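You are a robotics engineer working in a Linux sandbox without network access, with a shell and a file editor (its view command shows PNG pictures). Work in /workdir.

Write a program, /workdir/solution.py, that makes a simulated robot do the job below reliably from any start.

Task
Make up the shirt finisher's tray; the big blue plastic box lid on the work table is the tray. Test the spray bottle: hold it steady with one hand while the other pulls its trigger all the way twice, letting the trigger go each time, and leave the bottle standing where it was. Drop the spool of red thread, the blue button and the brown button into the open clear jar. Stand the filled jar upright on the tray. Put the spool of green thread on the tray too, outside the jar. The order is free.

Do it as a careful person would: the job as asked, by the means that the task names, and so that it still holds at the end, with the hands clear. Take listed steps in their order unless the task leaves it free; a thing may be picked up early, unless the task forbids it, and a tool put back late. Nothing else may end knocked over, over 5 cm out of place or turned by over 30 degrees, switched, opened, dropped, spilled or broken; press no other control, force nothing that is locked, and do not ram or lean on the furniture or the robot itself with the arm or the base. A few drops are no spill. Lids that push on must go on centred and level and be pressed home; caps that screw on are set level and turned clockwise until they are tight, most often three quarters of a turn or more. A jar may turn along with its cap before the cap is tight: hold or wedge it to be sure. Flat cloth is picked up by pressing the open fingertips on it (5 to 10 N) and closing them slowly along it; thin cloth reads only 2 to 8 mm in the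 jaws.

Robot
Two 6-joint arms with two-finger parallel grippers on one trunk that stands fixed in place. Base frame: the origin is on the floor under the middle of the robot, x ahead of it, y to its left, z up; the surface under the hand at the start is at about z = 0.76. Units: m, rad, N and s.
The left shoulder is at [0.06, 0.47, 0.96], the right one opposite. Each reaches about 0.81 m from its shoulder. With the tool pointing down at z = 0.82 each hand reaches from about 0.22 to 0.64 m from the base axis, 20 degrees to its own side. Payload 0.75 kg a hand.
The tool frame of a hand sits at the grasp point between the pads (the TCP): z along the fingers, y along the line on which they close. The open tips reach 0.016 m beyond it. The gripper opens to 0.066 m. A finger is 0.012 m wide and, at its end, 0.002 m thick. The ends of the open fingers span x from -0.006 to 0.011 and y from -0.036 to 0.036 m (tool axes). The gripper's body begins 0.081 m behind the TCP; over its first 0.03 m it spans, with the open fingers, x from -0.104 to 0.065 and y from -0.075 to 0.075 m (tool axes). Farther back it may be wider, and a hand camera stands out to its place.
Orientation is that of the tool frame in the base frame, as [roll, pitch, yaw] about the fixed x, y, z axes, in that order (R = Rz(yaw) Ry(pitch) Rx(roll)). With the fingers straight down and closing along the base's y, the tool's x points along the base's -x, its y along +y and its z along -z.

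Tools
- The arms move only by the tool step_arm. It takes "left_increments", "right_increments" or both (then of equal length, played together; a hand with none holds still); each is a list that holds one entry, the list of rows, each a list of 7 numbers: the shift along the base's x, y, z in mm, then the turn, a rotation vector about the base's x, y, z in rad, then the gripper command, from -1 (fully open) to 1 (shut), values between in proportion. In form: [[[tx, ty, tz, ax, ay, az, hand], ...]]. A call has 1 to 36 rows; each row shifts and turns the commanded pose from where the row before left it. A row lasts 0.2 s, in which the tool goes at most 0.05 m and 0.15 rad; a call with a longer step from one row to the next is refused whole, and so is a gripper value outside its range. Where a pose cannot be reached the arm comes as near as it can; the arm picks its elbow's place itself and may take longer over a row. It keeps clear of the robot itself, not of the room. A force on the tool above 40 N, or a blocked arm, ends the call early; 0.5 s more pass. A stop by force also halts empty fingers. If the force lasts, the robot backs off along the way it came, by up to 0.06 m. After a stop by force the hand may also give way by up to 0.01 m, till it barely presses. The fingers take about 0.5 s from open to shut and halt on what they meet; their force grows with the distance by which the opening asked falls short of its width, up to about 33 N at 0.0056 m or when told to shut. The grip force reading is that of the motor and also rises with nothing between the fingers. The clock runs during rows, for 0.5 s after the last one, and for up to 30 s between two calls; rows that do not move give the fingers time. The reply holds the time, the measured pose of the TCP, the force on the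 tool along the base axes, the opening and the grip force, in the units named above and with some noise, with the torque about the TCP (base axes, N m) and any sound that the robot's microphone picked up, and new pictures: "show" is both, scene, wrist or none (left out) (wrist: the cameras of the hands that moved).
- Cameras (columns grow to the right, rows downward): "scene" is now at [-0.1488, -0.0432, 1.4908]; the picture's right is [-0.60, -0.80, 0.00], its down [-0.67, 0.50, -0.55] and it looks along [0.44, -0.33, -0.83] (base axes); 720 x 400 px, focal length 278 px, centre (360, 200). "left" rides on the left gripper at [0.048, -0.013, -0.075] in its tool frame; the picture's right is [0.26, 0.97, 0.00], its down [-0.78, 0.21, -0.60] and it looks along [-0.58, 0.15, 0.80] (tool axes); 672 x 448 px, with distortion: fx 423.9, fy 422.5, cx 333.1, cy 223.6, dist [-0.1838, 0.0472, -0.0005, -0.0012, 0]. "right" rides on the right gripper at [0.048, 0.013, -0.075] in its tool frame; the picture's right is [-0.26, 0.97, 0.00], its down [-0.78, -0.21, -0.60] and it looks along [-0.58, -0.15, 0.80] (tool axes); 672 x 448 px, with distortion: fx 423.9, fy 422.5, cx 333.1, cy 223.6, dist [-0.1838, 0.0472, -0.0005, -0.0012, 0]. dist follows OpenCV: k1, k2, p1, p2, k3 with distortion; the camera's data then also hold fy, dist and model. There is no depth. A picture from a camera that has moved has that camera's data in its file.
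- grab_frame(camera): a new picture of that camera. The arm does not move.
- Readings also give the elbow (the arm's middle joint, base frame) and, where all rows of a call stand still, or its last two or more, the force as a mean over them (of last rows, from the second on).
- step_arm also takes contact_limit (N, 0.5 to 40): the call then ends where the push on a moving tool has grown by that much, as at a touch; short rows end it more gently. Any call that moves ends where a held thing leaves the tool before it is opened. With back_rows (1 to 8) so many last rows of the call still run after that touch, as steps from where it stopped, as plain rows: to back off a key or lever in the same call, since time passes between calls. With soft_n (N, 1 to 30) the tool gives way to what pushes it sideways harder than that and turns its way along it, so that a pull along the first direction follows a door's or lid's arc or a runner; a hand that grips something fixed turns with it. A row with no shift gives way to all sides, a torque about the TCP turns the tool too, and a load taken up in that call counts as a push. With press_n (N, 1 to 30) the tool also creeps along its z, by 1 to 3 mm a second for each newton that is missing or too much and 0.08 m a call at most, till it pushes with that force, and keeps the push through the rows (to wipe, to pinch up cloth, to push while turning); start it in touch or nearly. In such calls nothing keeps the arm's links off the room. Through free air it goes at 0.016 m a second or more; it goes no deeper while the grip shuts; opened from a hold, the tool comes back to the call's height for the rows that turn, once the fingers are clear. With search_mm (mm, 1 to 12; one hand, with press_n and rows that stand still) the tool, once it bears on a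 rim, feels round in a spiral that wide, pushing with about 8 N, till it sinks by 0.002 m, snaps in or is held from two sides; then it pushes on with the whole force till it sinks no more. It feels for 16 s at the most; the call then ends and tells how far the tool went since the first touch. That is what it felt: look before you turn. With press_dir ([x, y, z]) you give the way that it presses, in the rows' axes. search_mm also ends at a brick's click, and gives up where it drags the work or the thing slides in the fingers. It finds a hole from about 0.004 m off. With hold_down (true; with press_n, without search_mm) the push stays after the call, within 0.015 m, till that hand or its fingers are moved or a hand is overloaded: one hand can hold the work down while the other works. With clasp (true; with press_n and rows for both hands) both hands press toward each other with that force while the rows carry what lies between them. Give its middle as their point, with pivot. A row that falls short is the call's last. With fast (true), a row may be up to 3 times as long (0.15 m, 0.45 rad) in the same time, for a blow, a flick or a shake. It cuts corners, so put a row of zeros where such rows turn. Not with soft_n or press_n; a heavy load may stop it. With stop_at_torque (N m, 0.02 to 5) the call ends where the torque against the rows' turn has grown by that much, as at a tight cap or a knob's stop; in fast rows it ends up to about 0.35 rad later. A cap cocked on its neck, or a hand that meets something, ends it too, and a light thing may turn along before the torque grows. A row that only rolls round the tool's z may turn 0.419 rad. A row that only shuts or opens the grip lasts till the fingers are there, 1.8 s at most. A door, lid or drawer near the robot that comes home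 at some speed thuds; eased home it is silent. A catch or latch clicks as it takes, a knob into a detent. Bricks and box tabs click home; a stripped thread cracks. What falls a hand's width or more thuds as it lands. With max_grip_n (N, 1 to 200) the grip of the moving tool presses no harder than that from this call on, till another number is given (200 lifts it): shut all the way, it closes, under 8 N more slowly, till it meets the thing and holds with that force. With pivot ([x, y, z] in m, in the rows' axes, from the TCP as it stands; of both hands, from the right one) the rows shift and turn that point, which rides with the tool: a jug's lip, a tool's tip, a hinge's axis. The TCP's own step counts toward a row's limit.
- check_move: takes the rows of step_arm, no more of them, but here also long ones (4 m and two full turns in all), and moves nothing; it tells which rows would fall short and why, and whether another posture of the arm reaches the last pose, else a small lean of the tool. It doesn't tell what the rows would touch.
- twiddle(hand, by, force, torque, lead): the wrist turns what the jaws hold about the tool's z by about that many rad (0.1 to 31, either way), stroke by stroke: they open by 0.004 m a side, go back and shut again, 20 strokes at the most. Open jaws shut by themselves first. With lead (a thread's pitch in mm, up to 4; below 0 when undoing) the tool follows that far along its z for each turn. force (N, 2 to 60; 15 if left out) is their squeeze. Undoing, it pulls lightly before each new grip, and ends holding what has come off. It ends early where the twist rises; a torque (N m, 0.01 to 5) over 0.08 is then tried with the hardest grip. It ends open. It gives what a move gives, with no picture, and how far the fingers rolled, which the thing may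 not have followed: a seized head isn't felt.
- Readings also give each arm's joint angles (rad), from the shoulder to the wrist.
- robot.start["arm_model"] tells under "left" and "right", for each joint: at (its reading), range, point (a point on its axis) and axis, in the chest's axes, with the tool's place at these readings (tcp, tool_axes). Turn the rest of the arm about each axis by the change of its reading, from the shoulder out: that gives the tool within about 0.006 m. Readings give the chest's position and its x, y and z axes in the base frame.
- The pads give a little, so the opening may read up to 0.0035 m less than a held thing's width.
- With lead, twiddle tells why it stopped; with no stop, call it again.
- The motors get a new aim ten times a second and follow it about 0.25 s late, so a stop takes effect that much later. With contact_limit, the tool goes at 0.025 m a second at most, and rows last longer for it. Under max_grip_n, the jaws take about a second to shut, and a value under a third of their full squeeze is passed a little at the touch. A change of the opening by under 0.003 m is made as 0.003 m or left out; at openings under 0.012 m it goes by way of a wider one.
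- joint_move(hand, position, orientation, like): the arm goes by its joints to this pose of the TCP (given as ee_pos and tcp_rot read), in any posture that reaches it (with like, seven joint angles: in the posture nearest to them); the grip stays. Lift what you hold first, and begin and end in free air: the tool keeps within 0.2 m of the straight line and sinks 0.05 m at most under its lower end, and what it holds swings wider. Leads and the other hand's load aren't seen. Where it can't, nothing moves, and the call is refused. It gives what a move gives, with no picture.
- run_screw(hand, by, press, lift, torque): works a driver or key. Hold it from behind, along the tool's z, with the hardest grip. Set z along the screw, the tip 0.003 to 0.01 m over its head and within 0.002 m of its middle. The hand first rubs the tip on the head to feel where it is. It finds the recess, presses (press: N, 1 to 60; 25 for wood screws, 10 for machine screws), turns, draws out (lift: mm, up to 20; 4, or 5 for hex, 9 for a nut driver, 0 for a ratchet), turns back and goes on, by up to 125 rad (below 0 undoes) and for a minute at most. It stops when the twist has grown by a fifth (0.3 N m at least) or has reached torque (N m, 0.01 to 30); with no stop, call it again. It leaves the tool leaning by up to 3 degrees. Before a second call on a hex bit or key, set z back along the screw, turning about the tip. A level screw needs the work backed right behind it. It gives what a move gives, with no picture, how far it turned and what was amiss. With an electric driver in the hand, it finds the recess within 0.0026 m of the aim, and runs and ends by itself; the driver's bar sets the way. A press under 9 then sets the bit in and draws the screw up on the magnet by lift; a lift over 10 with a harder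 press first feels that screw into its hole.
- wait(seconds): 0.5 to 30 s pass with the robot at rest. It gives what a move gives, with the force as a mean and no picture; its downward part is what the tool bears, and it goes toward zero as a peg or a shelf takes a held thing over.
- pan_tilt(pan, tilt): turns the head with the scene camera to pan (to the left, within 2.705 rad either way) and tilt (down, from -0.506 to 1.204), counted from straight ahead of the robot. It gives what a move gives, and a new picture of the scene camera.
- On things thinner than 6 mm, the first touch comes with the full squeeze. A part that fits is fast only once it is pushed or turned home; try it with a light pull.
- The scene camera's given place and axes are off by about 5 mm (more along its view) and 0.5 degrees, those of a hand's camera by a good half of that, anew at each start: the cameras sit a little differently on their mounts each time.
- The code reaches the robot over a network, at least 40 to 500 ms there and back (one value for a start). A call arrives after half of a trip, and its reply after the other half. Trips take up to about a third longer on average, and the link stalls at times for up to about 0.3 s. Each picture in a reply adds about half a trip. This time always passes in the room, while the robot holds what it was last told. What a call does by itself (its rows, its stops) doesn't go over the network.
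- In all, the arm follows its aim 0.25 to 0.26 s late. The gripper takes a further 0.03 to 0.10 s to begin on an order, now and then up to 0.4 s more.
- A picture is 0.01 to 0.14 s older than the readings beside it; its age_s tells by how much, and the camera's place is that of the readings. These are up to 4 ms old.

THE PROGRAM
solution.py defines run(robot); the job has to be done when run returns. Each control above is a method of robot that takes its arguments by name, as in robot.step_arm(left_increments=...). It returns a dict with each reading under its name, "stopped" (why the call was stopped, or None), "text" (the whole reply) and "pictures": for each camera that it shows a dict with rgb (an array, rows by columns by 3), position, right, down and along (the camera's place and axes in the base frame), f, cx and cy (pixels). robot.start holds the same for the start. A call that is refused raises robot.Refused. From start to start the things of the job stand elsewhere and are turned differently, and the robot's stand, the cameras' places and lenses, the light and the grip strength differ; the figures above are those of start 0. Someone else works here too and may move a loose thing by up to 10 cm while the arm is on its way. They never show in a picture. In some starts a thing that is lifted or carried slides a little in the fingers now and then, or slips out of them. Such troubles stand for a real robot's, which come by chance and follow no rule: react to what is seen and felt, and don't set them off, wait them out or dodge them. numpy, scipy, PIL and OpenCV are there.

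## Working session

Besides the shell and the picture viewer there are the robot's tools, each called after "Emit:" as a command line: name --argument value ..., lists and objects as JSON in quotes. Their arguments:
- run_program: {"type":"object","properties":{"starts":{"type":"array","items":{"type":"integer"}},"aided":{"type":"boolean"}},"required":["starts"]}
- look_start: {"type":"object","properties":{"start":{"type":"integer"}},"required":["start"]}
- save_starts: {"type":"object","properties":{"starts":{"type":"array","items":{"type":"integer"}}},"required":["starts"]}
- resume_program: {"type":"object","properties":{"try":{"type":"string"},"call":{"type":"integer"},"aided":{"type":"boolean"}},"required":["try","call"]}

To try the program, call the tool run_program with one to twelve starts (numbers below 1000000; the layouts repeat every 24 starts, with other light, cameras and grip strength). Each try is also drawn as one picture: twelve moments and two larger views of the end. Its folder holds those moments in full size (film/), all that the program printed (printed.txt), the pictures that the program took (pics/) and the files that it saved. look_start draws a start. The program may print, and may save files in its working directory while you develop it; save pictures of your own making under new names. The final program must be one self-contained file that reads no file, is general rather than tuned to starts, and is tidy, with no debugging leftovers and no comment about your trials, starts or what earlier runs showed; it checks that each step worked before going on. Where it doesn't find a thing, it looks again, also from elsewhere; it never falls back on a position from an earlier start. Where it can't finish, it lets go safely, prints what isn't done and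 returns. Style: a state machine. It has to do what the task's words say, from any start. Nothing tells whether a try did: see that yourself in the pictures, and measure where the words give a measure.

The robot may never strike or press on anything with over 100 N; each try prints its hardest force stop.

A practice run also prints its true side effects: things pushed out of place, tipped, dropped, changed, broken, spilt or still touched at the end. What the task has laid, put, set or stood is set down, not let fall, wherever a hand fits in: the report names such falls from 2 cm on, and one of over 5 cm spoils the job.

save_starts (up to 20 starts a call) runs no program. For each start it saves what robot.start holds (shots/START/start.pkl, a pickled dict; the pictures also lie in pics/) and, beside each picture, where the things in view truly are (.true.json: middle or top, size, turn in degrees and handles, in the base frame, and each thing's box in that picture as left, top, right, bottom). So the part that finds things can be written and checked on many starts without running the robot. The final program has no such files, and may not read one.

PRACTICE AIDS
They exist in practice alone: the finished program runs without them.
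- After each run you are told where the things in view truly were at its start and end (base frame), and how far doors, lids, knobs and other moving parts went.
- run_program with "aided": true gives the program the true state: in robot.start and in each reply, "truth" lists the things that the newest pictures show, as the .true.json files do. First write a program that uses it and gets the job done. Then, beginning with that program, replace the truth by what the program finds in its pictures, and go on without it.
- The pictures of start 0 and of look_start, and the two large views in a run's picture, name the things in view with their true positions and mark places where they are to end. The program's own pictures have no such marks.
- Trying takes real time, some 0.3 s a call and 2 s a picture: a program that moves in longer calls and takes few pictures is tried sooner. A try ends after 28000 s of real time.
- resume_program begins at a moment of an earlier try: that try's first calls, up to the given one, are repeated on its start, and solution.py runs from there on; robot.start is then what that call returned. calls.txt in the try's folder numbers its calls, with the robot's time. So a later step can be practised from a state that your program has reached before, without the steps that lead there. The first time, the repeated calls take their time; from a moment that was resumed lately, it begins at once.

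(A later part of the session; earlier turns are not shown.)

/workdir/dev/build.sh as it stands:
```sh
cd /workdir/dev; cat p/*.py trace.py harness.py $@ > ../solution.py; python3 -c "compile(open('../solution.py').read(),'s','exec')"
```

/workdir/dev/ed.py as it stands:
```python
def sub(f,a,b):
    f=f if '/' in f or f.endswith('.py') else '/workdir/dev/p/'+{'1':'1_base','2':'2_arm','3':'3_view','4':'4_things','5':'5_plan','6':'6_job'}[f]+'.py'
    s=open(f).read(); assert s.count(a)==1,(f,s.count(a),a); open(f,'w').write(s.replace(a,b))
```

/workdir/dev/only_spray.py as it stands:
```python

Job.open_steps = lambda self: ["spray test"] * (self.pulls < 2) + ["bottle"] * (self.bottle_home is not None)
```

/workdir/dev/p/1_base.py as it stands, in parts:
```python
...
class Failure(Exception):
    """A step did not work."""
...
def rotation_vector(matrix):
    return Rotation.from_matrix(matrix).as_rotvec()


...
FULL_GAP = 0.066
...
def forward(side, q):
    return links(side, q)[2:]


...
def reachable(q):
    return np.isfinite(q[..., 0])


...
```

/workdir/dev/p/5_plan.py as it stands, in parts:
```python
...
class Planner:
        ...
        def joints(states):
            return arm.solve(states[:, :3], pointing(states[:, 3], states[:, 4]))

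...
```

```bash
cd /workdir && python3 - <<'E'
import sys; sys.path.insert(0,'/workdir/dev')
from ed import sub
sub('5','''        position, now = forward(arm.side, arm.target)
        start = np.r_[position, np.arctan2(-now[0, 1], now[1, 1]), tilt]
        goals = np.tile(start, (len(tcps), 1))
        goals[:, :2] = tcps[:, :2]
        goals[:, 3] += rotation_vector(axes @ now.T)[:, 2]
        usable = np.flatnonzero(reachable(joints(goals)))
        if not len(usable):
            raise Failure("there is no place to set it down")
        ends = np.vstack([start, goals[usable]])
''','''        position, now = forward(arm.side, arm.target)
        start = np.r_[position, yaw_of(now), tilt]
        goals = np.tile(start, (len(tcps), 1))
        goals[:, :2], goals[:, 3] = tcps[:, :2], yaw_of(axes)
        usable = np.flatnonzero(reachable(joints(goals)))
        if not len(usable):
            raise Failure("there is no place to set it down")
        ends = np.vstack([start, goals[usable]])
        swings = np.linspace(arm.target, joints(ends[1:]), 12)      # which way round the joints can turn the tool
        ends[1:, 3] = np.unwrap(yaw_of(forward(arm.side, swings)[1]), axis=0)[-1]
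''')
sub('1','''def combinations(''','''def yaw_of(axes):
    return np.arctan2(-axes[..., 0, 1], axes[..., 1, 1])


def combinations(''')
sub('6','''            merit -= 0.25 * (hold.arm.side == "left") + {"button": 1.3, "bottle": 0.0}.get(thing.kind, 0.7) * abs(hold.tilt)
''','''            merit -= 0.25 * (hold.arm.side == "left") + GRIPS[thing.kind].lean_cost * max(-hold.tilt, 1.8 * hold.tilt)
''')
sub('6','''# the openings of a good grip, and the distances at which the hand stops to look on its way in.
Grip = collections.namedtuple("Grip", "height depth opening force widths stops")
GRIPS = {"button": Grip(0.0, 0.0, 0.040, 12, (0.016, 0.025), (0.07, 0.028)),
         "spool": Grip(0.030, 0.011, 0.052, 15, (0.019, 0.031), (0.07, 0.028)),
         "jar": Grip(0.119, 0.010, FULL_GAP, 28, (0.039, 0.051), (0.07, 0.028)),
         "bottle": Grip(0.161, 0.014, FULL_GAP, 24, (0.049, 0.063), (0.14, 0.09, 0.04))}''','''# the openings of a good grip, the distances at which the hand stops to look on its way in, and how much
# it matters that the fingers point straight down.
Grip = collections.namedtuple("Grip", "height depth opening force widths stops lean_cost")
GRIPS = {"button": Grip(0.0, 0.0, 0.040, 12, (0.016, 0.025), (0.07, 0.028), 1.2),
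         "spool": Grip(0.030, 0.011, 0.052, 15, (0.019, 0.031), (0.07, 0.028), 0.7),
         "jar": Grip(0.119, 0.010, FULL_GAP, 28, (0.039, 0.051), (0.07, 0.028), 0.7),
         "bottle": Grip(0.161, 0.014, FULL_GAP, 24, (0.049, 0.063), (0.14, 0.09, 0.04), 0.0)}''')
sub('6','''            if far.edge > near.edge + 0.25 and np.linalg.norm(far.place - due.place) > 0.009:''','''            if far.edge > max(near.edge + 0.25, 0.75) and np.linalg.norm(far.place - due.place) > 0.009:''')
E
cat dev/dry2.sh; cat dev/dry.py | head -80; time sh dev/dry2.sh - ; cat /tmp/dry.txt | cut -c1-250
```

```text
export OMP_NUM_THREADS=1; cd /workdir/dev; (timeout 550 python3 dry.py $1 $(seq 0 11) > /tmp/a.txt 2>&1 & timeout 550 python3 dry.py $1 $(seq 12 23) > /tmp/b.txt 2>&1; wait); cat /tmp/a.txt /tmp/b.txt > /tmp/dry.txt
# whole job, kinematically, with perfect perception
from lib import *
import lib, copy, traceback
class Fake:
    class Refused(Exception): pass
    def __init__(s,n):
        s.start=pickle.load(open(f'/workdir/shots/{n}/start.pkl','rb')); s.r={k:copy.deepcopy(v) for k,v in s.start.items() if k!='pictures'}; s.q={}; s.P={}; s.t=0; s.top={}
        for side in SHOULDER:
            s.q[side]=PARKED[side].copy(); s.P[side]=forward(side,s.q[side])
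        s.start=dict(s.rep(),pictures=s.start['pictures'])
    def rep(s):
        for side in SHOULDER:
            q=s.q[side]; m=MIRROR[side]; s.r[side+'_joint angles']=[m*q[0],q[1],0,q[2],m*q[3],q[4],m*q[5]]
        for a in getattr(s,'arms',[]):
            if a.carried: n=a.carried.name; s.top[n]=max(s.top.get(n,0),(s.P[a.side][0]+a.load@s.P[a.side][1].T)[:,2].min()-TABLE)
        return dict(s.r,stopped=None,pictures={})
    def ik(s,side,b):
        k=lib.JOINT_LOW,lib.JOINT_HIGH,lib.STRAIGHT_WRIST; lib.JOINT_LOW,lib.JOINT_HIGH,lib.STRAIGHT_WRIST=k[0]-1,k[1]+1,0
        s.q[side]=inverse(side,*s.P[side],b); lib.JOINT_LOW,lib.JOINT_HIGH,lib.STRAIGHT_WRIST=k
    def step_arm(s,**kw):
        s.t+=1
        for side in SHOULDER:
            for row in kw.get(side+'_increments',[[]])[0]:
                if not(np.linalg.norm(row[:3])<50 and np.linalg.norm(row[3:6])<.15): print('LONG ROW',np.round(row,2)); raise s.Refused('long')
                p,R=s.P[side]; s.P[side]=(p+np.array(row[:3])/1000,Rotation.from_rotvec(row[3:6]).as_matrix()@R); s.t+=.2; s.r[side+'_finger_gap']=.033*(1-row[6])
                if row[6]==1 and s.job.hold and s.job.hold.arm.side==side: s.r[side+'_finger_gap']=np.mean(s.job.hold.grip.widths)
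            s.ik(side,np.sign(s.q[side][4]))
        return s.rep()
    def joint_move(s,hand,position,orientation,like):
        s.t+=2; s.P[hand]=(np.array(position),Rotation.from_euler('xyz',orientation).as_matrix()); s.ik(hand,np.sign(like[5])); return s.rep()
Arm.lag=lambda s,q:np.zeros(6)
class V:
    def __init__(s,arm): s.position=arm.pose[0]
    def with_load(s): return s
Arm.photograph=lambda s:V(s)
def good(t,*a,**k):
    t=t.moved(); t.edge=2; t.colour=1; return t
lib.refine=good
lib.search=lambda name,views,low,high,known:Thing(name,np.r_[(low+high)/2,TABLE])
Job.confirm=lambda s,n,v,span=0:True
def td(arm):
    J=arm.robot.job; p,R=arm.pose
    if arm.carried: p=p-(J.hold.in_hand().place[2]-J.spots[0,2])*UP
    else: p=p-.006*UP
    arm.slide(p); arm.exact=False
Arm.touch_down=td
Job.squeeze=lambda s,*a:.015
def things(s,rng=None):
    T=true_things(s); D={k:T[k] for k in ('tray','bottle','jar')}
    sp=sorted(T['thread spool'],key=lambda p:p[1])
    for n,p in zip(('red spool','green spool'),sp): D[n]=Thing(n,p)
    for n,p in zip(('blue button','brown button'),T.get('button',[])): D[n]=Thing(n,p)
    for n,dy in (('blue button',-.1),('brown button',-.15)):
        if n not in D: D[n]=Thing(n,D['jar'].place+[0,dy,0])
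    note=''
    while rng is not None:
        n=rng.choice(NAMES[1:]); t=D[n].moved(rng.uniform(.05,.1)*heading(rng.uniform(0,7)),rng.normal()*.15); r={'bottle':.035,'jar':.035}.get(n,.014)
        B=sum((o.blocks() for k,o in D.items() if k!=n),[])
        if distances(t.place+.002*UP,B)>r+.012 and t.place[0]>.21+r and D['tray'].place[1]-.27+r<t.place[1]<D['bottle'].place[1]+.19-r:
            D[n]=t; note=f'moved {n} {t.place[:2].round(3)}'; break
    return D,note
def go(s,seed=None,verbose=False):
    F=Fake(s); J=Job(F); F.job=J; F.arms=J.arms; D,note=things(s,None if seed is None else np.random.default_rng([s,seed])); out=[]
    def tr(what,job,*a):
        if what=='hold':
            h=a[0]; out.append(f'{h.thing.name[:3]}:{h.arm.side[0]}{"-" if h.standoff[4]<0 else ""}{round(np.degrees(h.yaw))}/{round(np.degrees(h.tilt))}' if h else 'NONE')
    lib.trace=tr; lib.print=lambda *a:out.append('<'+' '.join(map(str,a))[:70]+'>')
    def ex(): J.things=dict(D); return J.choose
    J.explore=ex; t0=time.process_time()
    try: J.run()
    except Exception: print(traceback.format_exc())
    del lib.print
    o=[x for i,x in enumerate(out) if i==0 or x!=out[i-1]]
    print(s,seed,note,' '.join(o)[:420],'top',[round(F.top.get(k,0)*1000) for k in ('jar','green spool')],(J.things['jar'].place-J.things['tray'].place)[:2].round(2),(J.things['green spool'].place-J.things['tray'].place)[:2].round(2),f't{F.t:.0f} cpu{time.process_time()-t0:.0f}',flush=True)
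    return J
if __name__=='__main__':
    seed=None if sys.argv[1]=='-' else int(sys.argv[1])
    for s in (map(int,sys.argv[2:]) if sys.argv[2:] else range(24)): go(s,seed)
Traceback (most recent call last):
  File "/workdir/dev/dry.py", line 70, in go
    try: J.run()
         ~~~~~^^
  File "/workdir/dev/p/6_job.py", line 62, in run
    state = state()
  File "/workdir/dev/p/6_job.py", line 392, in pick_up
    self.check_hold(hold, None if hold.thing.kind == "button" else arm.photograph())
    ~~~~~~~~~~~~~~~^^^^^^^^^^^^^^^^^^^^^^^^^^^^^^^^^^^^^^^^^^^^^^^^^^^^^^^^^^^^^^^^^
  File "/workdir/dev/p/6_job.py", line 300, in check_hold
    due, views = hold.in_hand(), [view.unmasked()]
                                  ^^^^^^^^^^^^^
AttributeError: 'V' object has no attribute 'unmasked'

0 None  blu:r-90/-40 bro:r-75/-16 red:r120/-32 top [0, 0] [-0.26 -0.04] [-0.26  0.16] t127 cpu1
Traceback (most recent call last):
  File "/workdir/dev/dry.py", line 70, in go
    try: J.run()
         ~~~~~^^
  File "/workdir/dev/p/6_job.py", line 62, in run
    state = state()
  File "/workdir/dev/p/6_job.py", line 392, in pick_up
    self.check_hold(hold, None if hold.thing.kind == "button" else arm.photograph())
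    ~~~~~~~~~~~~~~~^^^^^^^^^^^^^^^^^^^^^^^^^^^^^^^^^^^^^^^^^^^^^^^^^^^^^^^^^^^^^^^^^
  File "/workdir/dev/p/6_job.py", line 300, in check_hold
    due, views = hold.in_hand(), [view.unmasked()]
                                  ^^^^^^^^^^^^^
AttributeError: 'V' object has no attribute 'unmasked'

1 None  blu:r135/0 bro:r-30/-8 red:r165/-16 top [0, 0] [-0.21 -0.1 ] [-0.36  0.02] t128 cpu1
Traceback (most recent call last):
  File "/workdir/dev/dry.py", line 70, in go
    try: J.run()
         ~~~~~^^
  File "/workdir/dev/p/6_job.py", line 62, in run
    state = state()
  File "/workdir/dev/p/6_job.py", line 392, in pick_up
    self.check_hold(hold, None if hold.thing.kind == "button" else arm.photograph())
    ~~~~~~~~~~~~~~~^^^^^^^^^^^^^^^^^^^^^^^^^^^^^^^^^^^^^^^^^^^^^^^^^^^^^^^^^^^^^^^^^
  File "/workdir/dev/p/6_job.py", line 300, in check_hold
    due, views = hold.in_hand(), [view.unmasked()]
                                  ^^^^^^^^^^^^^
AttributeError: 'V' object has no attribute 'unmasked'

2 None  blu:r15/0 bro:r15/-8 red:r135/-32 top [0, 0] [-0.22 -0.06] [-0.31  0.1 ] t107 cpu1
Traceback (most recent call last):
  File "/workdir/dev/dry.py", line 70, in go
    try: J.run()
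         ~~~~~^^
  File "/workdir/dev/p/6_job.py", line 62, in run
    state = state()
  File "/workdir/dev/p/6_job.py", line 392, in pick_up
    self.check_hold(hold, None if hold.thing.kind == "button" else arm.photograph())
    ~~~~~~~~~~~~~~~^^^^^^^^^^^^^^^^^^^^^^^^^^^^^^^^^^^^^^^^^^^^^^^^^^^^^^^^^^^^^^^^^
  File "/workdir/dev/p/6_job.py", line 300, in check_hold
    due, views = hold.in_hand(), [view.unmasked()]
                                  ^^^^^^^^^^^^^
AttributeError: 'V' object has no attribute 'unmasked'

3 None  blu:r-180/0 bro:r-30/-24 red:r105/-16 top [0, 0] [-0.2  -0.13] [-0.3   0.12] t126 cpu1
Traceback (most recent call last):
  File "/workdir/dev/dry.py", line 70, in go
    try: J.run()
         ~~~~~^^
  File "/workdir/dev/p/6_job.py", line 62, in run
    state = state()
  File "/workdir/dev/p/6_job.py", line 392, in pick_up
    self.check_hold(hold, None if hold.thing.kind == "button" else arm.photograph())
    ~~~~~~~~~~~~~~~^^^^^^^^^^^^^^^^^^^^^^^^^^^^^^^^^^^^^^^^^^^^^^^^^^^^^^^^^^^^^^^^^
  File "/workdir/dev/p/6_job.py", line 300, in check_hold
    due, views = hold.in_hand(), [view.unmasked()]
                                  ^^^^^^^^^^^^^
AttributeError: 'V' object has no attribute 'unmasked'

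4 None  blu:r-45/0 bro:r-105/0 red:r60/0 top [0, 0] [-0.21  0.04] [-0.3   0.12] t117 cpu1
Traceback (most recent call last):
  File "/workdir/dev/dry.py", line 70, in go
    try: J.run()
         ~~~~~^^
  File "/workdir/dev/p/6_job.py", line 62, in run
    state = state()
  File "/workdir/dev/p/6_job.py", line 392, in pick_up
    self.check_hold(hold, None if hold.thing.kind == "button" else arm.photograph())
    ~~~~~~~~~~~~~~~^^^^^^^^^^^^^^^^^^^^^^^^^^^^^^^^^^^^^^^^^^^^^^^^^^^^^^^^^^^^^^^^^
  File "/workdir/dev/p/6_job.py", line 300, in check_hold
    due, views = hold.in_hand(), [view.unmasked()]
                                  ^^^^^^^^^^^^^
AttributeError: 'V' object has no attribute 'unmasked'

5 None  blu:r-30/32 bro:r-90/-16 red:r135/-16 top [0, 0] [-0.21 -0.04] [-0.22  0.15] t160 cpu1
Traceback (most recent call last):
  File "/workdir/dev/dry.py", line 70, in go
    try: J.run()
         ~~~~~^^
  File "/workdir/dev/p/6_job.py", line 62, in run
    state = state()
  File "/workdir/dev/p/6_job.py", line 392, in pick_up
    self.check_hold(hold, None if hold.thing.kind == "button" else arm.photograph())
    ~~~~~~~~~~~~~~~^^^^^^^^^^^^^^^^^^^^^^^^^^^^^^^^^^^^^^^^^^^^^^^^^^^^^^^^^^^^^^^^^
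  File "/workdir/dev/p/6_job.py", line 300, in check_hold
    due, views = hold.in_hand(), [view.unmasked()]
                                  ^^^^^^^^^^^^^
AttributeError: 'V' object has no attribute 'unmasked'

6 None  blu:r120/0 bro:r-75/-32 red:r90/-16 top [0, 0] [-0.23 -0.01] [-0.36  0.1 ] t147 cpu1
Traceback (most recent call last):
  File "/workdir/dev/dry.py", line 70, in go
    try: J.run()
         ~~~~~^^
  File "/workdir/dev/p/6_job.py", line 62, in run
    state = state()
  File "/workdir/dev/p/6_job.py", line 392, in pick_up
    self.check_hold(hold, None if hold.thing.kind == "button" else arm.photograph())
    ~~~~~~~~~~~~~~~^^^^^^^^^^^^^^^^^^^^^^^^^^^^^^^^^^^^^^^^^^^^^^^^^^^^^^^^^^^^^^^^^
  File "/workdir/dev/p/6_job.py", line 300, in check_hold
    due, views = hold.in_hand(), [view.unmasked()]
                                  ^^^^^^^^^^^^^
AttributeError: 'V' object has no attribute 'unmasked'

7 None  blu:r150/0 bro:r75/-8 red:r165/-16 top [0, 0] [-0.21 -0.04] [-0.34  0.12] t141 cpu1
Traceback (most recent call last):
  File "/workdir/dev/dry.py", line 70, in go
    try: J.run()
         ~~~~~^^
  File "/workdir/dev/p/6_job.py", line 62, in run
    state = state()
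  File "/workdir/dev/p/6_job.py", line 392, in pick_up
    self.check_hold(hold, None if hold.thing.kind == "button" else arm.photograph())
    ~~~~~~~~~~~~~~~^^^^^^^^^^^^^^^^^^^^^^^^^^^^^^^^^^^^^^^^^^^^^^^^^^^^^^^^^^^^^^^^^
  File "/workdir/dev/p/6_job.py", line 300, in check_hold
    due, views = hold.in_hand(), [view.unmasked()]
                                  ^^^^^^^^^^^^^
AttributeError: 'V' object has no attribute 'unmasked'

8 None  blu:r90/0 bro:r-15/-8 red:r150/0 top [0, 0] [-0.24 -0.04] [-0.34  0.14] t127 cpu1
Traceback (most recent call last):
  File "/workdir/dev/dry.py", line 70, in go
    try: J.run()
         ~~~~~^^
  File "/workdir/dev/p/6_job.py", line 62, in run
    state = state()
  File "/workdir/dev/p/6_job.py", line 392, in pick_up
    self.check_hold(hold, None if hold.thing.kind == "button" else arm.photograph())
    ~~~~~~~~~~~~~~~^^^^^^^^^^^^^^^^^^^^^^^^^^^^^^^^^^^^^^^^^^^^^^^^^^^^^^^^^^^^^^^^^
  File "/workdir/dev/p/6_job.py", line 300, in check_hold
    due, views = hold.in_hand(), [view.unmasked()]
                                  ^^^^^^^^^^^^^
AttributeError: 'V' object has no attribute 'unmasked'

9 None  blu:r-75/-32 bro:r-45/0 red:r-30/0 top [0, 0] [-0.32  0.02] [-0.18  0.17] t143 cpu1
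Traceback (most recent call last):
  File "/workdir/dev/dry.py", line 70, in go
    try: J.run()
         ~~~~~^^
  File "/workdir/dev/p/6_job.py", line 62, in run
    state = state()
  File "/workdir/dev/p/6_job.py", line 392, in pick_up
    self.check_hold(hold, None if hold.thing.kind == "button" else arm.photograph())
    ~~~~~~~~~~~~~~~^^^^^^^^^^^^^^^^^^^^^^^^^^^^^^^^^^^^^^^^^^^^^^^^^^^^^^^^^^^^^^^^^
  File "/workdir/dev/p/6_job.py", line 300, in check_hold
    due, views = hold.in_hand(), [view.unmasked()]
                                  ^^^^^^^^^^^^^
AttributeError: 'V' object has no attribute 'unmasked'

10 None  blu:r-45/-8 bro:r-60/-16 red:r165/-32 top [0, 0] [-0.27 -0.05] [-0.27  0.16] t110 cpu1
Traceback (most recent call last):
  File "/workdir/dev/dry.py", line 70, in go
    try: J.run()
         ~~~~~^^
  File "/workdir/dev/p/6_job.py", line 62, in run
    state = state()
  File "/workdir/dev/p/6_job.py", line 392, in pick_up
    self.check_hold(hold, None if hold.thing.kind == "button" else arm.photograph())
    ~~~~~~~~~~~~~~~^^^^^^^^^^^^^^^^^^^^^^^^^^^^^^^^^^^^^^^^^^^^^^^^^^^^^^^^^^^^^^^^^
  File "/workdir/dev/p/6_job.py", line 300, in check_hold
    due, views = hold.in_hand(), [view.unmasked()]
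                                  ^^^^^^^^^^^^^
AttributeError: 'V' object has no attribute 'unmasked'

11 None  blu:r135/-8 bro:r150/-32 red:r60/0 top [0, 0] [-0.21 -0.06] [-0.27  0.16] t127 cpu1
Traceback (most recent call last):
  File "/workdir/dev/dry.py", line 70, in go
    try: J.run()
         ~~~~~^^
  File "/workdir/dev/p/6_job.py", line 62, in run
    state = state()
  File "/workdir/dev/p/6_job.py", line 392, in pick_up
    self.check_hold(hold, None if hold.thing.kind == "button" else arm.photograph())
    ~~~~~~~~~~~~~~~^^^^^^^^^^^^^^^^^^^^^^^^^^^^^^^^^^^^^^^^^^^^^^^^^^^^^^^^^^^^^^^^^
  File "/workdir/dev/p/6_job.py", line 300, in check_hold
    due, views = hold.in_hand(), [view.unmasked()]
                                  ^^^^^^^^^^^^^
AttributeError: 'V' object has no attribute 'unmasked'

12 None  blu:r-60/-16 bro:r-30/0 red:r-60/-32 top [0, 0] [-0.22 -0.2 ] [-0.19  0.16] t106 cpu1
Traceback (most recent call last):
  File "/workdir/dev/dry.py", line 70, in go
    try: J.run()
         ~~~~~^^
  File "/workdir/dev/p/6_job.py", line 62, in run
    state = state()
  File "/workdir/dev/p/6_job.py", line 392, in pick_up
    self.check_hold(hold, None if hold.thing.kind == "button" else arm.photograph())
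    ~~~~~~~~~~~~~~~^^^^^^^^^^^^^^^^^^^^^^^^^^^^^^^^^^^^^^^^^^^^^^^^^^^^^^^^^^^^^^^^^
  File "/workdir/dev/p/6_job.py", line 300, in check_hold
    due, views = hold.in_hand(), [view.unmasked()]
                                  ^^^^^^^^^^^^^
AttributeError: 'V' object has no attribute 'unmasked'

13 None  blu:r120/-16 bro:r120/0 red:r-165/0 top [0, 0] [-0.2  -0.07] [-0.34  0.15] t120 cpu1
Traceback (most recent call last):
  File "/workdir/dev/dry.py", line 70, in go
    try: J.run()
         ~~~~~^^
  File "/workdir/dev/p/6_job.py", line 62, in run
    state = state()
  File "/workdir/dev/p/6_job.py", line 392, in pick_up
    self.check_hold(hold, None if hold.thing.kind == "button" else arm.photograph())
    ~~~~~~~~~~~~~~~^^^^^^^^^^^^^^^^^^^^^^^^^^^^^^^^^^^^^^^^^^^^^^^^^^^^^^^^^^^^^^^^^
  File "/workdir/dev/p/6_job.py", line 300, in check_hold
    due, views = hold.in_hand(), [view.unmasked()]
                                  ^^^^^^^^^^^^^
AttributeError: 'V' object has no attribute 'unmasked'

14 None  blu:r105/0 bro:r75/0 red:r120/-8 top [0, 0] [-0.2  -0.03] [-0.22  0.15] t123 cpu1
Traceback (most recent call last):
  File "/workdir/dev/dry.py", line 70, in go
    try: J.run()
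         ~~~~~^^
  File "/workdir/dev/p/6_job.py", line 62, in run
    state = state()
  File "/workdir/dev/p/6_job.py", line 392, in pick_up
    self.check_hold(hold, None if hold.thing.kind == "button" else arm.photograph())
    ~~~~~~~~~~~~~~~^^^^^^^^^^^^^^^^^^^^^^^^^^^^^^^^^^^^^^^^^^^^^^^^^^^^^^^^^^^^^^^^^
  File "/workdir/dev/p/6_job.py", line 300, in check_hold
    due, views = hold.in_hand(), [view.unmasked()]
                                  ^^^^^^^^^^^^^
AttributeError: 'V' object has no attribute 'unmasked'

15 None  blu:r165/0 bro:r120/0 red:r150/-16 top [0, 0] [-0.2  -0.05] [-0.28  0.14] t134 cpu1
Traceback (most recent call last):
  File "/workdir/dev/dry.py", line 70, in go
    try: J.run()
         ~~~~~^^
  File "/workdir/dev/p/6_job.py", line 62, in run
    state = state()
  File "/workdir/dev/p/6_job.py", line 392, in pick_up
    self.check_hold(hold, None if hold.thing.kind == "button" else arm.photograph())
    ~~~~~~~~~~~~~~~^^^^^^^^^^^^^^^^^^^^^^^^^^^^^^^^^^^^^^^^^^^^^^^^^^^^^^^^^^^^^^^^^
  File "/workdir/dev/p/6_job.py", line 300, in check_hold
    due, views = hold.in_hand(), [view.unmasked()]
                                  ^^^^^^^^^^^^^
AttributeError: 'V' object has no attribute 'unmasked'

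16 None  blu:r-75/-32 bro:r105/-16 red:r120/-24 top [0, 0] [-0.24 -0.07] [-0.26  0.16] t115 cpu1
Traceback (most recent call last):
  File "/workdir/dev/dry.py", line 70, in go
    try: J.run()
         ~~~~~^^
  File "/workdir/dev/p/6_job.py", line 62, in run
    state = state()
  File "/workdir/dev/p/6_job.py", line 392, in pick_up
    self.check_hold(hold, None if hold.thing.kind == "button" else arm.photograph())
    ~~~~~~~~~~~~~~~^^^^^^^^^^^^^^^^^^^^^^^^^^^^^^^^^^^^^^^^^^^^^^^^^^^^^^^^^^^^^^^^^
  File "/workdir/dev/p/6_job.py", line 300, in check_hold
    due, views = hold.in_hand(), [view.unmasked()]
                                  ^^^^^^^^^^^^^
AttributeError: 'V' object has no attribute 'unmasked'

17 None  blu:r0/-24 bro:r0/-8 red:r165/0 top [0, 0] [-0.25 -0.17] [-0.29  0.17] t117 cpu1
Traceback (most recent call last):
  File "/workdir/dev/dry.py", line 70, in go
    try: J.run()
         ~~~~~^^
  File "/workdir/dev/p/6_job.py", line 62, in run
    state = state()
  File "/workdir/dev/p/6_job.py", line 392, in pick_up
    self.check_hold(hold, None if hold.thing.kind == "button" else arm.photograph())
    ~~~~~~~~~~~~~~~^^^^^^^^^^^^^^^^^^^^^^^^^^^^^^^^^^^^^^^^^^^^^^^^^^^^^^^^^^^^^^^^^
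  File "/workdir/dev/p/6_job.py", line 300, in check_hold
    due, views = hold.in_hand(), [view.unmasked()]
                                  ^^^^^^^^^^^^^
AttributeError: 'V' object has no attribute 'unmasked'

18 None  blu:r135/-24 bro:r60/0 red:r165/-8 top [0, 0] [-0.22 -0.02] [-0.2   0.15] t140 cpu1
Traceback (most recent call last):
  File "/workdir/dev/dry.py", line 70, in go
    try: J.run()
         ~~~~~^^
  File "/workdir/dev/p/6_job.py", line 62, in run
    state = state()
  File "/workdir/dev/p/6_job.py", line 392, in pick_up
    self.check_hold(hold, None if hold.thing.kind == "button" else arm.photograph())
    ~~~~~~~~~~~~~~~^^^^^^^^^^^^^^^^^^^^^^^^^^^^^^^^^^^^^^^^^^^^^^^^^^^^^^^^^^^^^^^^^
  File "/workdir/dev/p/6_job.py", line 300, in check_hold
    due, views = hold.in_hand(), [view.unmasked()]
                                  ^^^^^^^^^^^^^
AttributeError: 'V' object has no attribute 'unmasked'

19 None  blu:r-90/-16 bro:r-120/-32 red:r-90/8 top [0, 0] [-0.21 -0.12] [-0.28  0.03] t135 cpu1
Traceback (most recent call last):
  File "/workdir/dev/dry.py", line 70, in go
    try: J.run()
         ~~~~~^^
  File "/workdir/dev/p/6_job.py", line 62, in run
    state = state()
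  File "/workdir/dev/p/6_job.py", line 392, in pick_up
    self.check_hold(hold, None if hold.thing.kind == "button" else arm.photograph())
    ~~~~~~~~~~~~~~~^^^^^^^^^^^^^^^^^^^^^^^^^^^^^^^^^^^^^^^^^^^^^^^^^^^^^^^^^^^^^^^^^
  File "/workdir/dev/p/6_job.py", line 300, in check_hold
    due, views = hold.in_hand(), [view.unmasked()]
                                  ^^^^^^^^^^^^^
AttributeError: 'V' object has no attribute 'unmasked'

20 None  blu:r135/0 bro:r60/0 red:r135/-16 top [0, 0] [-0.21 -0.12] [-0.32  0.17] t125 cpu1
Traceback (most recent call last):
  File "/workdir/dev/dry.py", line 70, in go
    try: J.run()
         ~~~~~^^
  File "/workdir/dev/p/6_job.py", line 62, in run
    state = state()
  File "/workdir/dev/p/6_job.py", line 392, in pick_up
    self.check_hold(hold, None if hold.thing.kind == "button" else arm.photograph())
    ~~~~~~~~~~~~~~~^^^^^^^^^^^^^^^^^^^^^^^^^^^^^^^^^^^^^^^^^^^^^^^^^^^^^^^^^^^^^^^^^
  File "/workdir/dev/p/6_job.py", line 300, in check_hold
    due, views = hold.in_hand(), [view.unmasked()]
                                  ^^^^^^^^^^^^^
AttributeError: 'V' object has no attribute 'unmasked'

21 None  blu:r90/0 bro:r30/-8 red:r120/-8 top [0, 0] [-0.21 -0.03] [-0.22  0.16] t112 cpu1
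Traceback (most recent call last):
  File "/workdir/dev/dry.py", line 70, in go
    try: J.run()
         ~~~~~^^
  File "/workdir/dev/p/6_job.py", line 62, in run
    state = state()
  File "/workdir/dev/p/6_job.py", line 392, in pick_up
    self.check_hold(hold, None if hold.thing.kind == "button" else arm.photograph())
    ~~~~~~~~~~~~~~~^^^^^^^^^^^^^^^^^^^^^^^^^^^^^^^^^^^^^^^^^^^^^^^^^^^^^^^^^^^^^^^^^
  File "/workdir/dev/p/6_job.py", line 300, in check_hold
    due, views = hold.in_hand(), [view.unmasked()]
                                  ^^^^^^^^^^^^^
AttributeError: 'V' object has no attribute 'unmasked'

22 None  blu:r-75/-32 bro:r-15/0 red:r135/-8 top [0, 0] [-0.24 -0.06] [-0.34  0.12] t132 cpu1
Traceback (most recent call last):
  File "/workdir/dev/dry.py", line 70, in go
    try: J.run()
         ~~~~~^^
  File "/workdir/dev/p/6_job.py", line 62, in run
    state = state()
  File "/workdir/dev/p/6_job.py", line 392, in pick_up
    self.check_hold(hold, None if hold.thing.kind == "button" else arm.photograph())
    ~~~~~~~~~~~~~~~^^^^^^^^^^^^^^^^^^^^^^^^^^^^^^^^^^^^^^^^^^^^^^^^^^^^^^^^^^^^^^^^^
  File "/workdir/dev/p/6_job.py", line 300, in check_hold
    due, views = hold.in_hand(), [view.unmasked()]
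                                  ^^^^^^^^^^^^^
AttributeError: 'V' object has no attribute 'unmasked'

23 None  blu:r165/0 bro:r-60/-16 red:r120/-16 top [0, 0] [-0.22 -0.09] [-0.34  0.17] t139 cpu1
real	0m10.590s
user	0m20.576s
sys	0m0.216s
```

```bash
cd /workdir && sed -i 's/def with_load/def unmasked/; s/except Exception: print(traceback.format_exc())/except Exception: print(traceback.format_exc()[-160:]); sys.exit()/' dev/dry.py && sh dev/dry2.sh - ; sed 's/<The job is done.>/OK/; s/blu:[^ ]* bro:[^ ]* //' /tmp/dry.txt | cut -c1-230
```

```text
0 None  red:r120/-32 jar:r-15/-32 gre:r-180/-8 bot:l--62/85 OK top [50, 50] [-0.07  0.09] [-0.08 -0.09] t370 cpu2
1 None  red:r165/-16 jar:r150/-24 gre:r-30/0 bot:l--62/85 OK top [50, 50] [-0.07 -0.03] [-0.03 -0.14] t351 cpu2
2 None  red:r135/-32 jar:r165/16 gre:r-165/0 bot:l--62/85 OK top [50, 50] [-0.07  0.03] [-0.08 -0.09] t325 cpu2
3 None  red:r105/-16 jar:r30/-24 gre:r105/-8 bot:l--62/85 OK top [50, 50] [-0.07  0.03] [-0.08 -0.09] t343 cpu2
4 None  red:r60/0 jar:r-30/-24 gre:r135/-24 bot:l--77/75 OK top [50, 50] [-0.07  0.09] [-0.08 -0.03] t335 cpu2
5 None  red:r135/-16 jar:r-45/-16 gre:r165/-24 bot:l--62/85 OK top [50, 50] [-0.06  0.03] [-0.08 -0.09] t371 cpu2
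6 None  red:r90/-16 jar:r-30/-32 gre:r135/0 bot:l--62/85 OK top [50, 50] [-0.06  0.09] [-0.09 -0.08] t360 cpu2
7 None  red:r165/-16 jar:r-30/-24 gre:r15/0 bot:l--62/85 OK top [50, 50] [-0.06  0.03] [-0.08 -0.09] t352 cpu2
8 None  red:r150/0 jar:r0/-32 gre:r105/0 bot:l--62/85 OK top [50, 50] [-0.07  0.08] [-0.08 -0.03] t351 cpu2
9 None  red:r-30/0 jar:r120/-24 gre:r-180/-40 bot:l--62/85 OK top [50, 50] [-0.06 -0.03] [ 0.03 -0.09] t408 cpu2
10 None  red:r165/-32 jar:r-15/-16 gre:r90/-8 bot:l--62/85 OK top [50, 50] [-0.06  0.03] [-0.08 -0.09] t345 cpu2
11 None  red:r60/0 jar:r-15/-32 gre:r-165/-16 bot:l--77/75 OK top [50, 50] [-0.07  0.09] [-0.08 -0.09] t361 cpu2
12 None  red:r-60/-32 jar:r30/-24 gre:r-15/40 bot:l--62/85 OK top [50, 50] [-0.07  0.03] [-0.08 -0.09] t313 cpu2
13 None  red:r-165/0 jar:r45/16 gre:r120/0 bot:l--62/85 OK top [50, 50] [-0.06  0.03] [-0.08 -0.09] t351 cpu2
14 None  red:r120/-8 jar:r45/16 gre:r-180/-32 bot:l--62/85 OK top [50, 50] [-0.07  0.03] [-0.08 -0.09] t333 cpu2
15 None  red:r150/-16 jar:r165/16 gre:r-165/-16 bot:l--62/85 OK top [50, 50] [-0.07  0.03] [-0.08 -0.09] t341 cpu2
16 None  red:r120/-24 jar:r165/16 gre:r-180/-16 bot:l--62/85 OK top [50, 50] [-0.07  0.03] [-0.08 -0.09] t319 cpu2
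17 None  red:r165/0 jar:r75/-24 gre:r150/0 bot:l--62/85 OK top [50, 50] [-0.07 -0.03] [-0.03 -0.14] t329 cpu2
18 None  red:r165/-8 jar:r-60/-24 gre:r165/-32 bot:l--62/85 OK top [50, 50] [-0.07  0.03] [-0.08 -0.09] t358 cpu2
19 None  red:r-90/8 jar:r90/0 gre:r135/-24 bot:r-242/65 bot:l--47/85 bot:r-62/65 bot:r-242/65 bot:l--47/85 bot:r-242/65 bot:l-92/75 bot:l--92/75 bot:r120/-70 bot:l--47/85 bot:r-60/-70 OK top [50, 50] [-0.07  0.09] [-0.08 -0.09] t4
20 None  red:r135/-16 jar:r30/-24 gre:r30/0 bot:l--62/85 OK top [50, 50] [-0.07  0.03] [-0.08 -0.09] t337 cpu2
21 None  red:r120/-8 jar:r-30/-24 gre:r-180/-32 bot:l--62/85 OK top [50, 50] [-0.06  0.03] [-0.08 -0.09] t342 cpu2
22 None  red:r135/-8 jar:r15/-16 gre:r15/0 bot:l--62/85 OK top [50, 50] [-0.07  0.03] [-0.08 -0.09] t349 cpu2
23 None  red:r120/-16 jar:r30/-16 gre:r-60/0 bot:l--62/85 OK top [50, 50] [-0.07  0.03] [-0.08 -0.09] t368 cpu2
```

```bash
cd /workdir && sh dev/build.sh only_spray.py
```

```text
(no output)
```

Emit:
run_program --starts '[0,2,4,19]' --aided true

```text
start 0: the program ran to its end; ended at 392 s after 144 calls; force stops 0; side effects: none; picture: runs/012_start0/film.png
truly, at the start (base frame, m): spray bottle middle [0.41, -0.11, 0.86], turned -180.0 degrees; spray trigger middle [0.375, -0.129, 0.967], turned to -0.0 degrees (shut 0.0, open 20.0); thread spool middle [0.31, -0.149, 0.781], turned -165.0 degrees; pin jar middle [0.337, -0.226, 0.826], turned -86.0 degrees; button middle [0.262, -0.234, 0.762], turned -87.0 degrees; button middle [0.365, -0.313, 0.762], turned -10.0 degrees; box lid middle [0.6, -0.19, 0.772], turned -90.0 degrees; thread spool middle [0.341, -0.027, 0.781], turned 89.0 degrees; iron heat dial middle [0.307, 0.457, 0.853], turned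 to 0.0 degrees (shut 0.0, open 270.0); iron middle [0.3, 0.455, 0.867], turned -166.0 degrees; spray head middle [0.398, -0.114, 0.892], turned 180.0 degrees; folded white shirt middle [0.417, 0.24, 0.795], its own corners (two of the hem, then the upper outer ends) [[0.584, 0.267, 0.792], [0.581, 0.212, 0.793], [0.52, 0.257, 0.791], [0.516, 0.214, 0.796]], the middle of its top edge [0.606, 0.237, 0.789], 26% lying open; hang tag middle [0.516, 0.254, 0.803], its own corners [[0.55, 0.219, 0.8], [0.528, 0.301, 0.8], [0.483, 0.289, 0.803], [0.505, 0.207, 0.803]], 100% lying open; stiff black shirt middle [0.458, 0.26, 0.779], turned -87.0 degrees; tag string middle [0.541, 0.197, 0.802]
truly, at the end (base frame, m): spray bottle middle [0.41, -0.11, 0.86], turned -180.0 degrees; spray trigger middle [0.375, -0.129, 0.967], turned to -0.0 degrees (shut 0.0, open 20.0); thread spool middle [0.31, -0.149, 0.781], turned -165.0 degrees; pin jar middle [0.337, -0.226, 0.826], turned -86.0 degrees; button middle [0.262, -0.234, 0.762], turned -87.0 degrees; box lid middle [0.6, -0.19, 0.772], turned -90.0 degrees; thread spool middle [0.341, -0.027, 0.781], turned 89.0 degrees; iron heat dial middle [0.307, 0.457, 0.853], turned to 0.0 degrees (shut 0.0, open 270.0); iron middle [0.3, 0.455, 0.867], turned -166.0 degrees; spray head middle [0.399, -0.115, 0.892], turned -180.0 degrees; folded white shirt middle [0.417, 0.24, 0.795], its own corners (two of the hem, then the upper outer ends) [[0.584, 0.267, 0.792], [0.581, 0.212, 0.793], [0.52, 0.257, 0.791], [0.516, 0.214, 0.796]], the middle of its top edge [0.606, 0.237, 0.789], 26% lying open
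truly, parts that move: spray trigger turns from 0 (shut) to 20 (open) degrees: -0 at the start, -0 to 20 on the way, -0 at the end; iron heat dial turns from 0 (shut) to 270 (open) degrees: 0 at the start, 0 to 0 on the way, 0 at the end
The job is done.
cpu 36

start 2: the program ran to its end; ended at 333 s after 143 calls; force stops 0; side effects: none; picture: runs/012_start2/film.png
truly, at the start (base frame, m): spray bottle middle [0.41, -0.06, 0.86], turned 180.0 degrees; spray trigger middle [0.375, -0.079, 0.967], turned to -0.0 degrees (shut 0.0, open 20.0); thread spool middle [0.322, -0.096, 0.781], turned 85.0 degrees; pin jar middle [0.377, -0.197, 0.826], turned -59.0 degrees; button middle [0.331, -0.316, 0.762], turned -34.0 degrees; button middle [0.284, -0.324, 0.762], turned -12.0 degrees; box lid middle [0.6, -0.14, 0.772], turned -90.0 degrees; thread spool middle [0.289, -0.041, 0.781], turned 84.0 degrees; iron heat dial middle [0.307, 0.507, 0.853], turned to 0.0 degrees (shut 0.0, open 270.0); iron middle [0.3, 0.505, 0.867], turned -166.0 degrees; spray head middle [0.398, -0.064, 0.892], turned 180.0 degrees; folded white shirt middle [0.417, 0.289, 0.795], its own corners (two of the hem, then the upper outer ends) [[0.585, 0.317, 0.792], [0.581, 0.262, 0.793], [0.52, 0.307, 0.791], [0.516, 0.264, 0.796]], the middle of its top edge [0.607, 0.287, 0.789], 26% lying open; hang tag middle [0.516, 0.304, 0.803], its own corners [[0.55, 0.269, 0.8], [0.528, 0.351, 0.8], [0.483, 0.339, 0.803], [0.505, 0.257, 0.803]], 100% lying open; stiff black shirt middle [0.458, 0.31, 0.779], turned -87.0 degrees; stiff black shirt middle [0.445, 0.278, 0.766], turned -89.0 degrees
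truly, at the end (base frame, m): spray bottle middle [0.401, -0.054, 0.86], turned 161.0 degrees; spray trigger middle [0.361, -0.06, 0.967], turned to -0.0 degrees (shut 0.0, open 20.0); thread spool middle [0.322, -0.096, 0.781], turned 85.0 degrees; pin jar middle [0.377, -0.197, 0.826], turned -59.0 degrees; box lid middle [0.6, -0.14, 0.772], turned -90.0 degrees; thread spool middle [0.289, -0.041, 0.781], turned 84.0 degrees; iron heat dial middle [0.307, 0.507, 0.853], turned to 0.0 degrees (shut 0.0, open 270.0); iron middle [0.3, 0.505, 0.867], turned -166.0 degrees; folded white shirt middle [0.417, 0.289, 0.795], its own corners (two of the hem, then the upper outer ends) [[0.585, 0.317, 0.792], [0.581, 0.262, 0.793], [0.52, 0.307, 0.791], [0.516, 0.264, 0.796]], the middle of its top edge [0.607, 0.287, 0.789], 26% lying open; stiff black shirt middle [0.458, 0.31, 0.779], turned -87.0 degrees; hang tag middle [0.516, 0.304, 0.803], its own corners [[0.55, 0.269, 0.8], [0.528, 0.351, 0.8], [0.483, 0.339, 0.803], [0.505, 0.257, 0.803]], 100% lying open; stiff black shirt middle [0.445, 0.278, 0.766], turned -89.0 degrees
truly, parts that move: spray trigger turns from 0 (shut) to 20 (open) degrees: -0 at the start, -0 to 20 on the way, -0 at the end; iron heat dial turns from 0 (shut) to 270 (open) degrees: 0 at the start, 0 to 0 on the way, 0 at the end
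The job is done.
cpu 36

start 4: the program ran to its end; ended at 403 s after 181 calls; force stops 0; side effects: none; picture: runs/012_start4/film.png
truly, at the start (base frame, m): spray bottle middle [0.41, -0.06, 0.86], turned 180.0 degrees; spray trigger middle [0.375, -0.079, 0.967], turned to -0.0 degrees (shut 0.0, open 20.0); thread spool middle [0.32, -0.089, 0.781], turned -151.0 degrees; pin jar middle [0.411, -0.178, 0.826], turned -141.0 degrees; button middle [0.281, -0.22, 0.762], turned -70.0 degrees; button middle [0.355, -0.301, 0.762], turned -34.0 degrees; box lid middle [0.617, -0.213, 0.772], turned -89.0 degrees; thread spool middle [0.257, -0.11, 0.781], turned 122.0 degrees; iron heat dial middle [0.307, 0.507, 0.853], turned to 0.0 degrees (shut 0.0, open 270.0); iron middle [0.3, 0.505, 0.867], turned -166.0 degrees; spray head middle [0.398, -0.064, 0.892], turned 180.0 degrees; folded white shirt middle [0.417, 0.289, 0.795], its own corners (two of the hem, then the upper outer ends) [[0.585, 0.317, 0.792], [0.581, 0.262, 0.793], [0.52, 0.307, 0.791], [0.516, 0.264, 0.796]], the middle of its top edge [0.607, 0.287, 0.789], 26% lying open; hang tag middle [0.516, 0.304, 0.803], its own corners [[0.55, 0.269, 0.8], [0.528, 0.351, 0.8], [0.483, 0.339, 0.803], [0.505, 0.257, 0.803]], 100% lying open; stiff black shirt middle [0.458, 0.31, 0.779], turned -87.0 degrees
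truly, at the end (base frame, m): spray bottle middle [0.398, -0.056, 0.86], turned 160.0 degrees; spray trigger middle [0.359, -0.061, 0.967], turned to -0.0 degrees (shut 0.0, open 20.0); thread spool middle [0.32, -0.089, 0.781], turned -151.0 degrees; pin jar middle [0.411, -0.178, 0.826], turned -141.0 degrees; button middle [0.281, -0.22, 0.762], turned -70.0 degrees; button middle [0.355, -0.301, 0.762], turned -34.0 degrees; box lid middle [0.617, -0.213, 0.772], turned -89.0 degrees; thread spool middle [0.257, -0.11, 0.781], turned 122.0 degrees; iron heat dial middle [0.307, 0.507, 0.853], turned to 0.0 degrees (shut 0.0, open 270.0); iron middle [0.3, 0.505, 0.867], turned -166.0 degrees; folded white shirt middle [0.417, 0.289, 0.795], its own corners (two of the hem, then the upper outer ends) [[0.585, 0.317, 0.792], [0.581, 0.262, 0.793], [0.52, 0.307, 0.791], [0.516, 0.264, 0.796]], the middle of its top edge [0.607, 0.287, 0.789], 26% lying open; stiff black shirt middle [0.458, 0.31, 0.779], turned -87.0 degrees; hang tag middle [0.516, 0.304, 0.803], its own corners [[0.55, 0.269, 0.8], [0.528, 0.351, 0.8], [0.483, 0.339, 0.803], [0.505, 0.257, 0.803]], 100% lying open
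truly, parts that move: spray trigger turns from 0 (shut) to 20 (open) degrees: -0 at the start, -0 to 20 on the way, -0 at the end; iron heat dial turns from 0 (shut) to 270 (open) degrees: 0 at the start, 0 to 0 on the way, 0 at the end
spray test: the trigger is not where it should be
The job is done.
cpu 38

start 19: the program ran to its end; ended at 639 s after 306 calls; force stops 0; side effects: none; picture: runs/012_start19/film.png
truly, at the start (base frame, m): spray bottle middle [0.41, -0.26, 0.86], turned -180.0 degrees; spray trigger middle [0.375, -0.279, 0.967], turned to -0.0 degrees (shut 0.0, open 20.0); thread spool middle [0.304, -0.409, 0.781], turned -119.0 degrees; pin jar middle [0.393, -0.465, 0.826], turned -132.0 degrees; button middle [0.309, -0.523, 0.762], turned 59.0 degrees; button middle [0.313, -0.468, 0.762], turned 8.0 degrees; box lid middle [0.6, -0.34, 0.772], turned -90.0 degrees; thread spool middle [0.319, -0.312, 0.781], turned 84.0 degrees; spray head middle [0.398, -0.264, 0.892], turned 180.0 degrees; iron heat dial middle [0.307, 0.307, 0.853], turned to 0.0 degrees (shut 0.0, open 270.0); iron middle [0.3, 0.305, 0.867], turned -166.0 degrees
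truly, at the end (base frame, m): spray bottle middle [0.405, -0.273, 0.86], turned 165.0 degrees; spray trigger middle [0.366, -0.281, 0.967], turned to -0.0 degrees (shut 0.0, open 20.0); thread spool middle [0.304, -0.409, 0.781], turned -119.0 degrees; pin jar middle [0.393, -0.465, 0.826], turned -132.0 degrees; box lid middle [0.6, -0.34, 0.772], turned -90.0 degrees; thread spool middle [0.319, -0.312, 0.781], turned 84.0 degrees; spray head middle [0.393, -0.274, 0.892], turned 165.0 degrees; iron heat dial middle [0.307, 0.307, 0.853], turned to 0.0 degrees (shut 0.0, open 270.0); iron middle [0.3, 0.305, 0.867], turned -166.0 degrees
truly, parts that move: spray trigger turns from 0 (shut) to 20 (open) degrees: -0 at the start, -0 to 15.3 on the way, -0 at the end; iron heat dial turns from 0 (shut) to 270 (open) degrees: 0 at the start, 0 to 0 on the way, 0 at the end
bottle: the right hand touched something on its way
bottle: the right arm stopped in row 4 (right hand): the held thing left the tool; the commanded pose is now t
bottle: the right hand touched something on its way
spray test: the trigger is not where it should be
The job is done.
cpu 48
```

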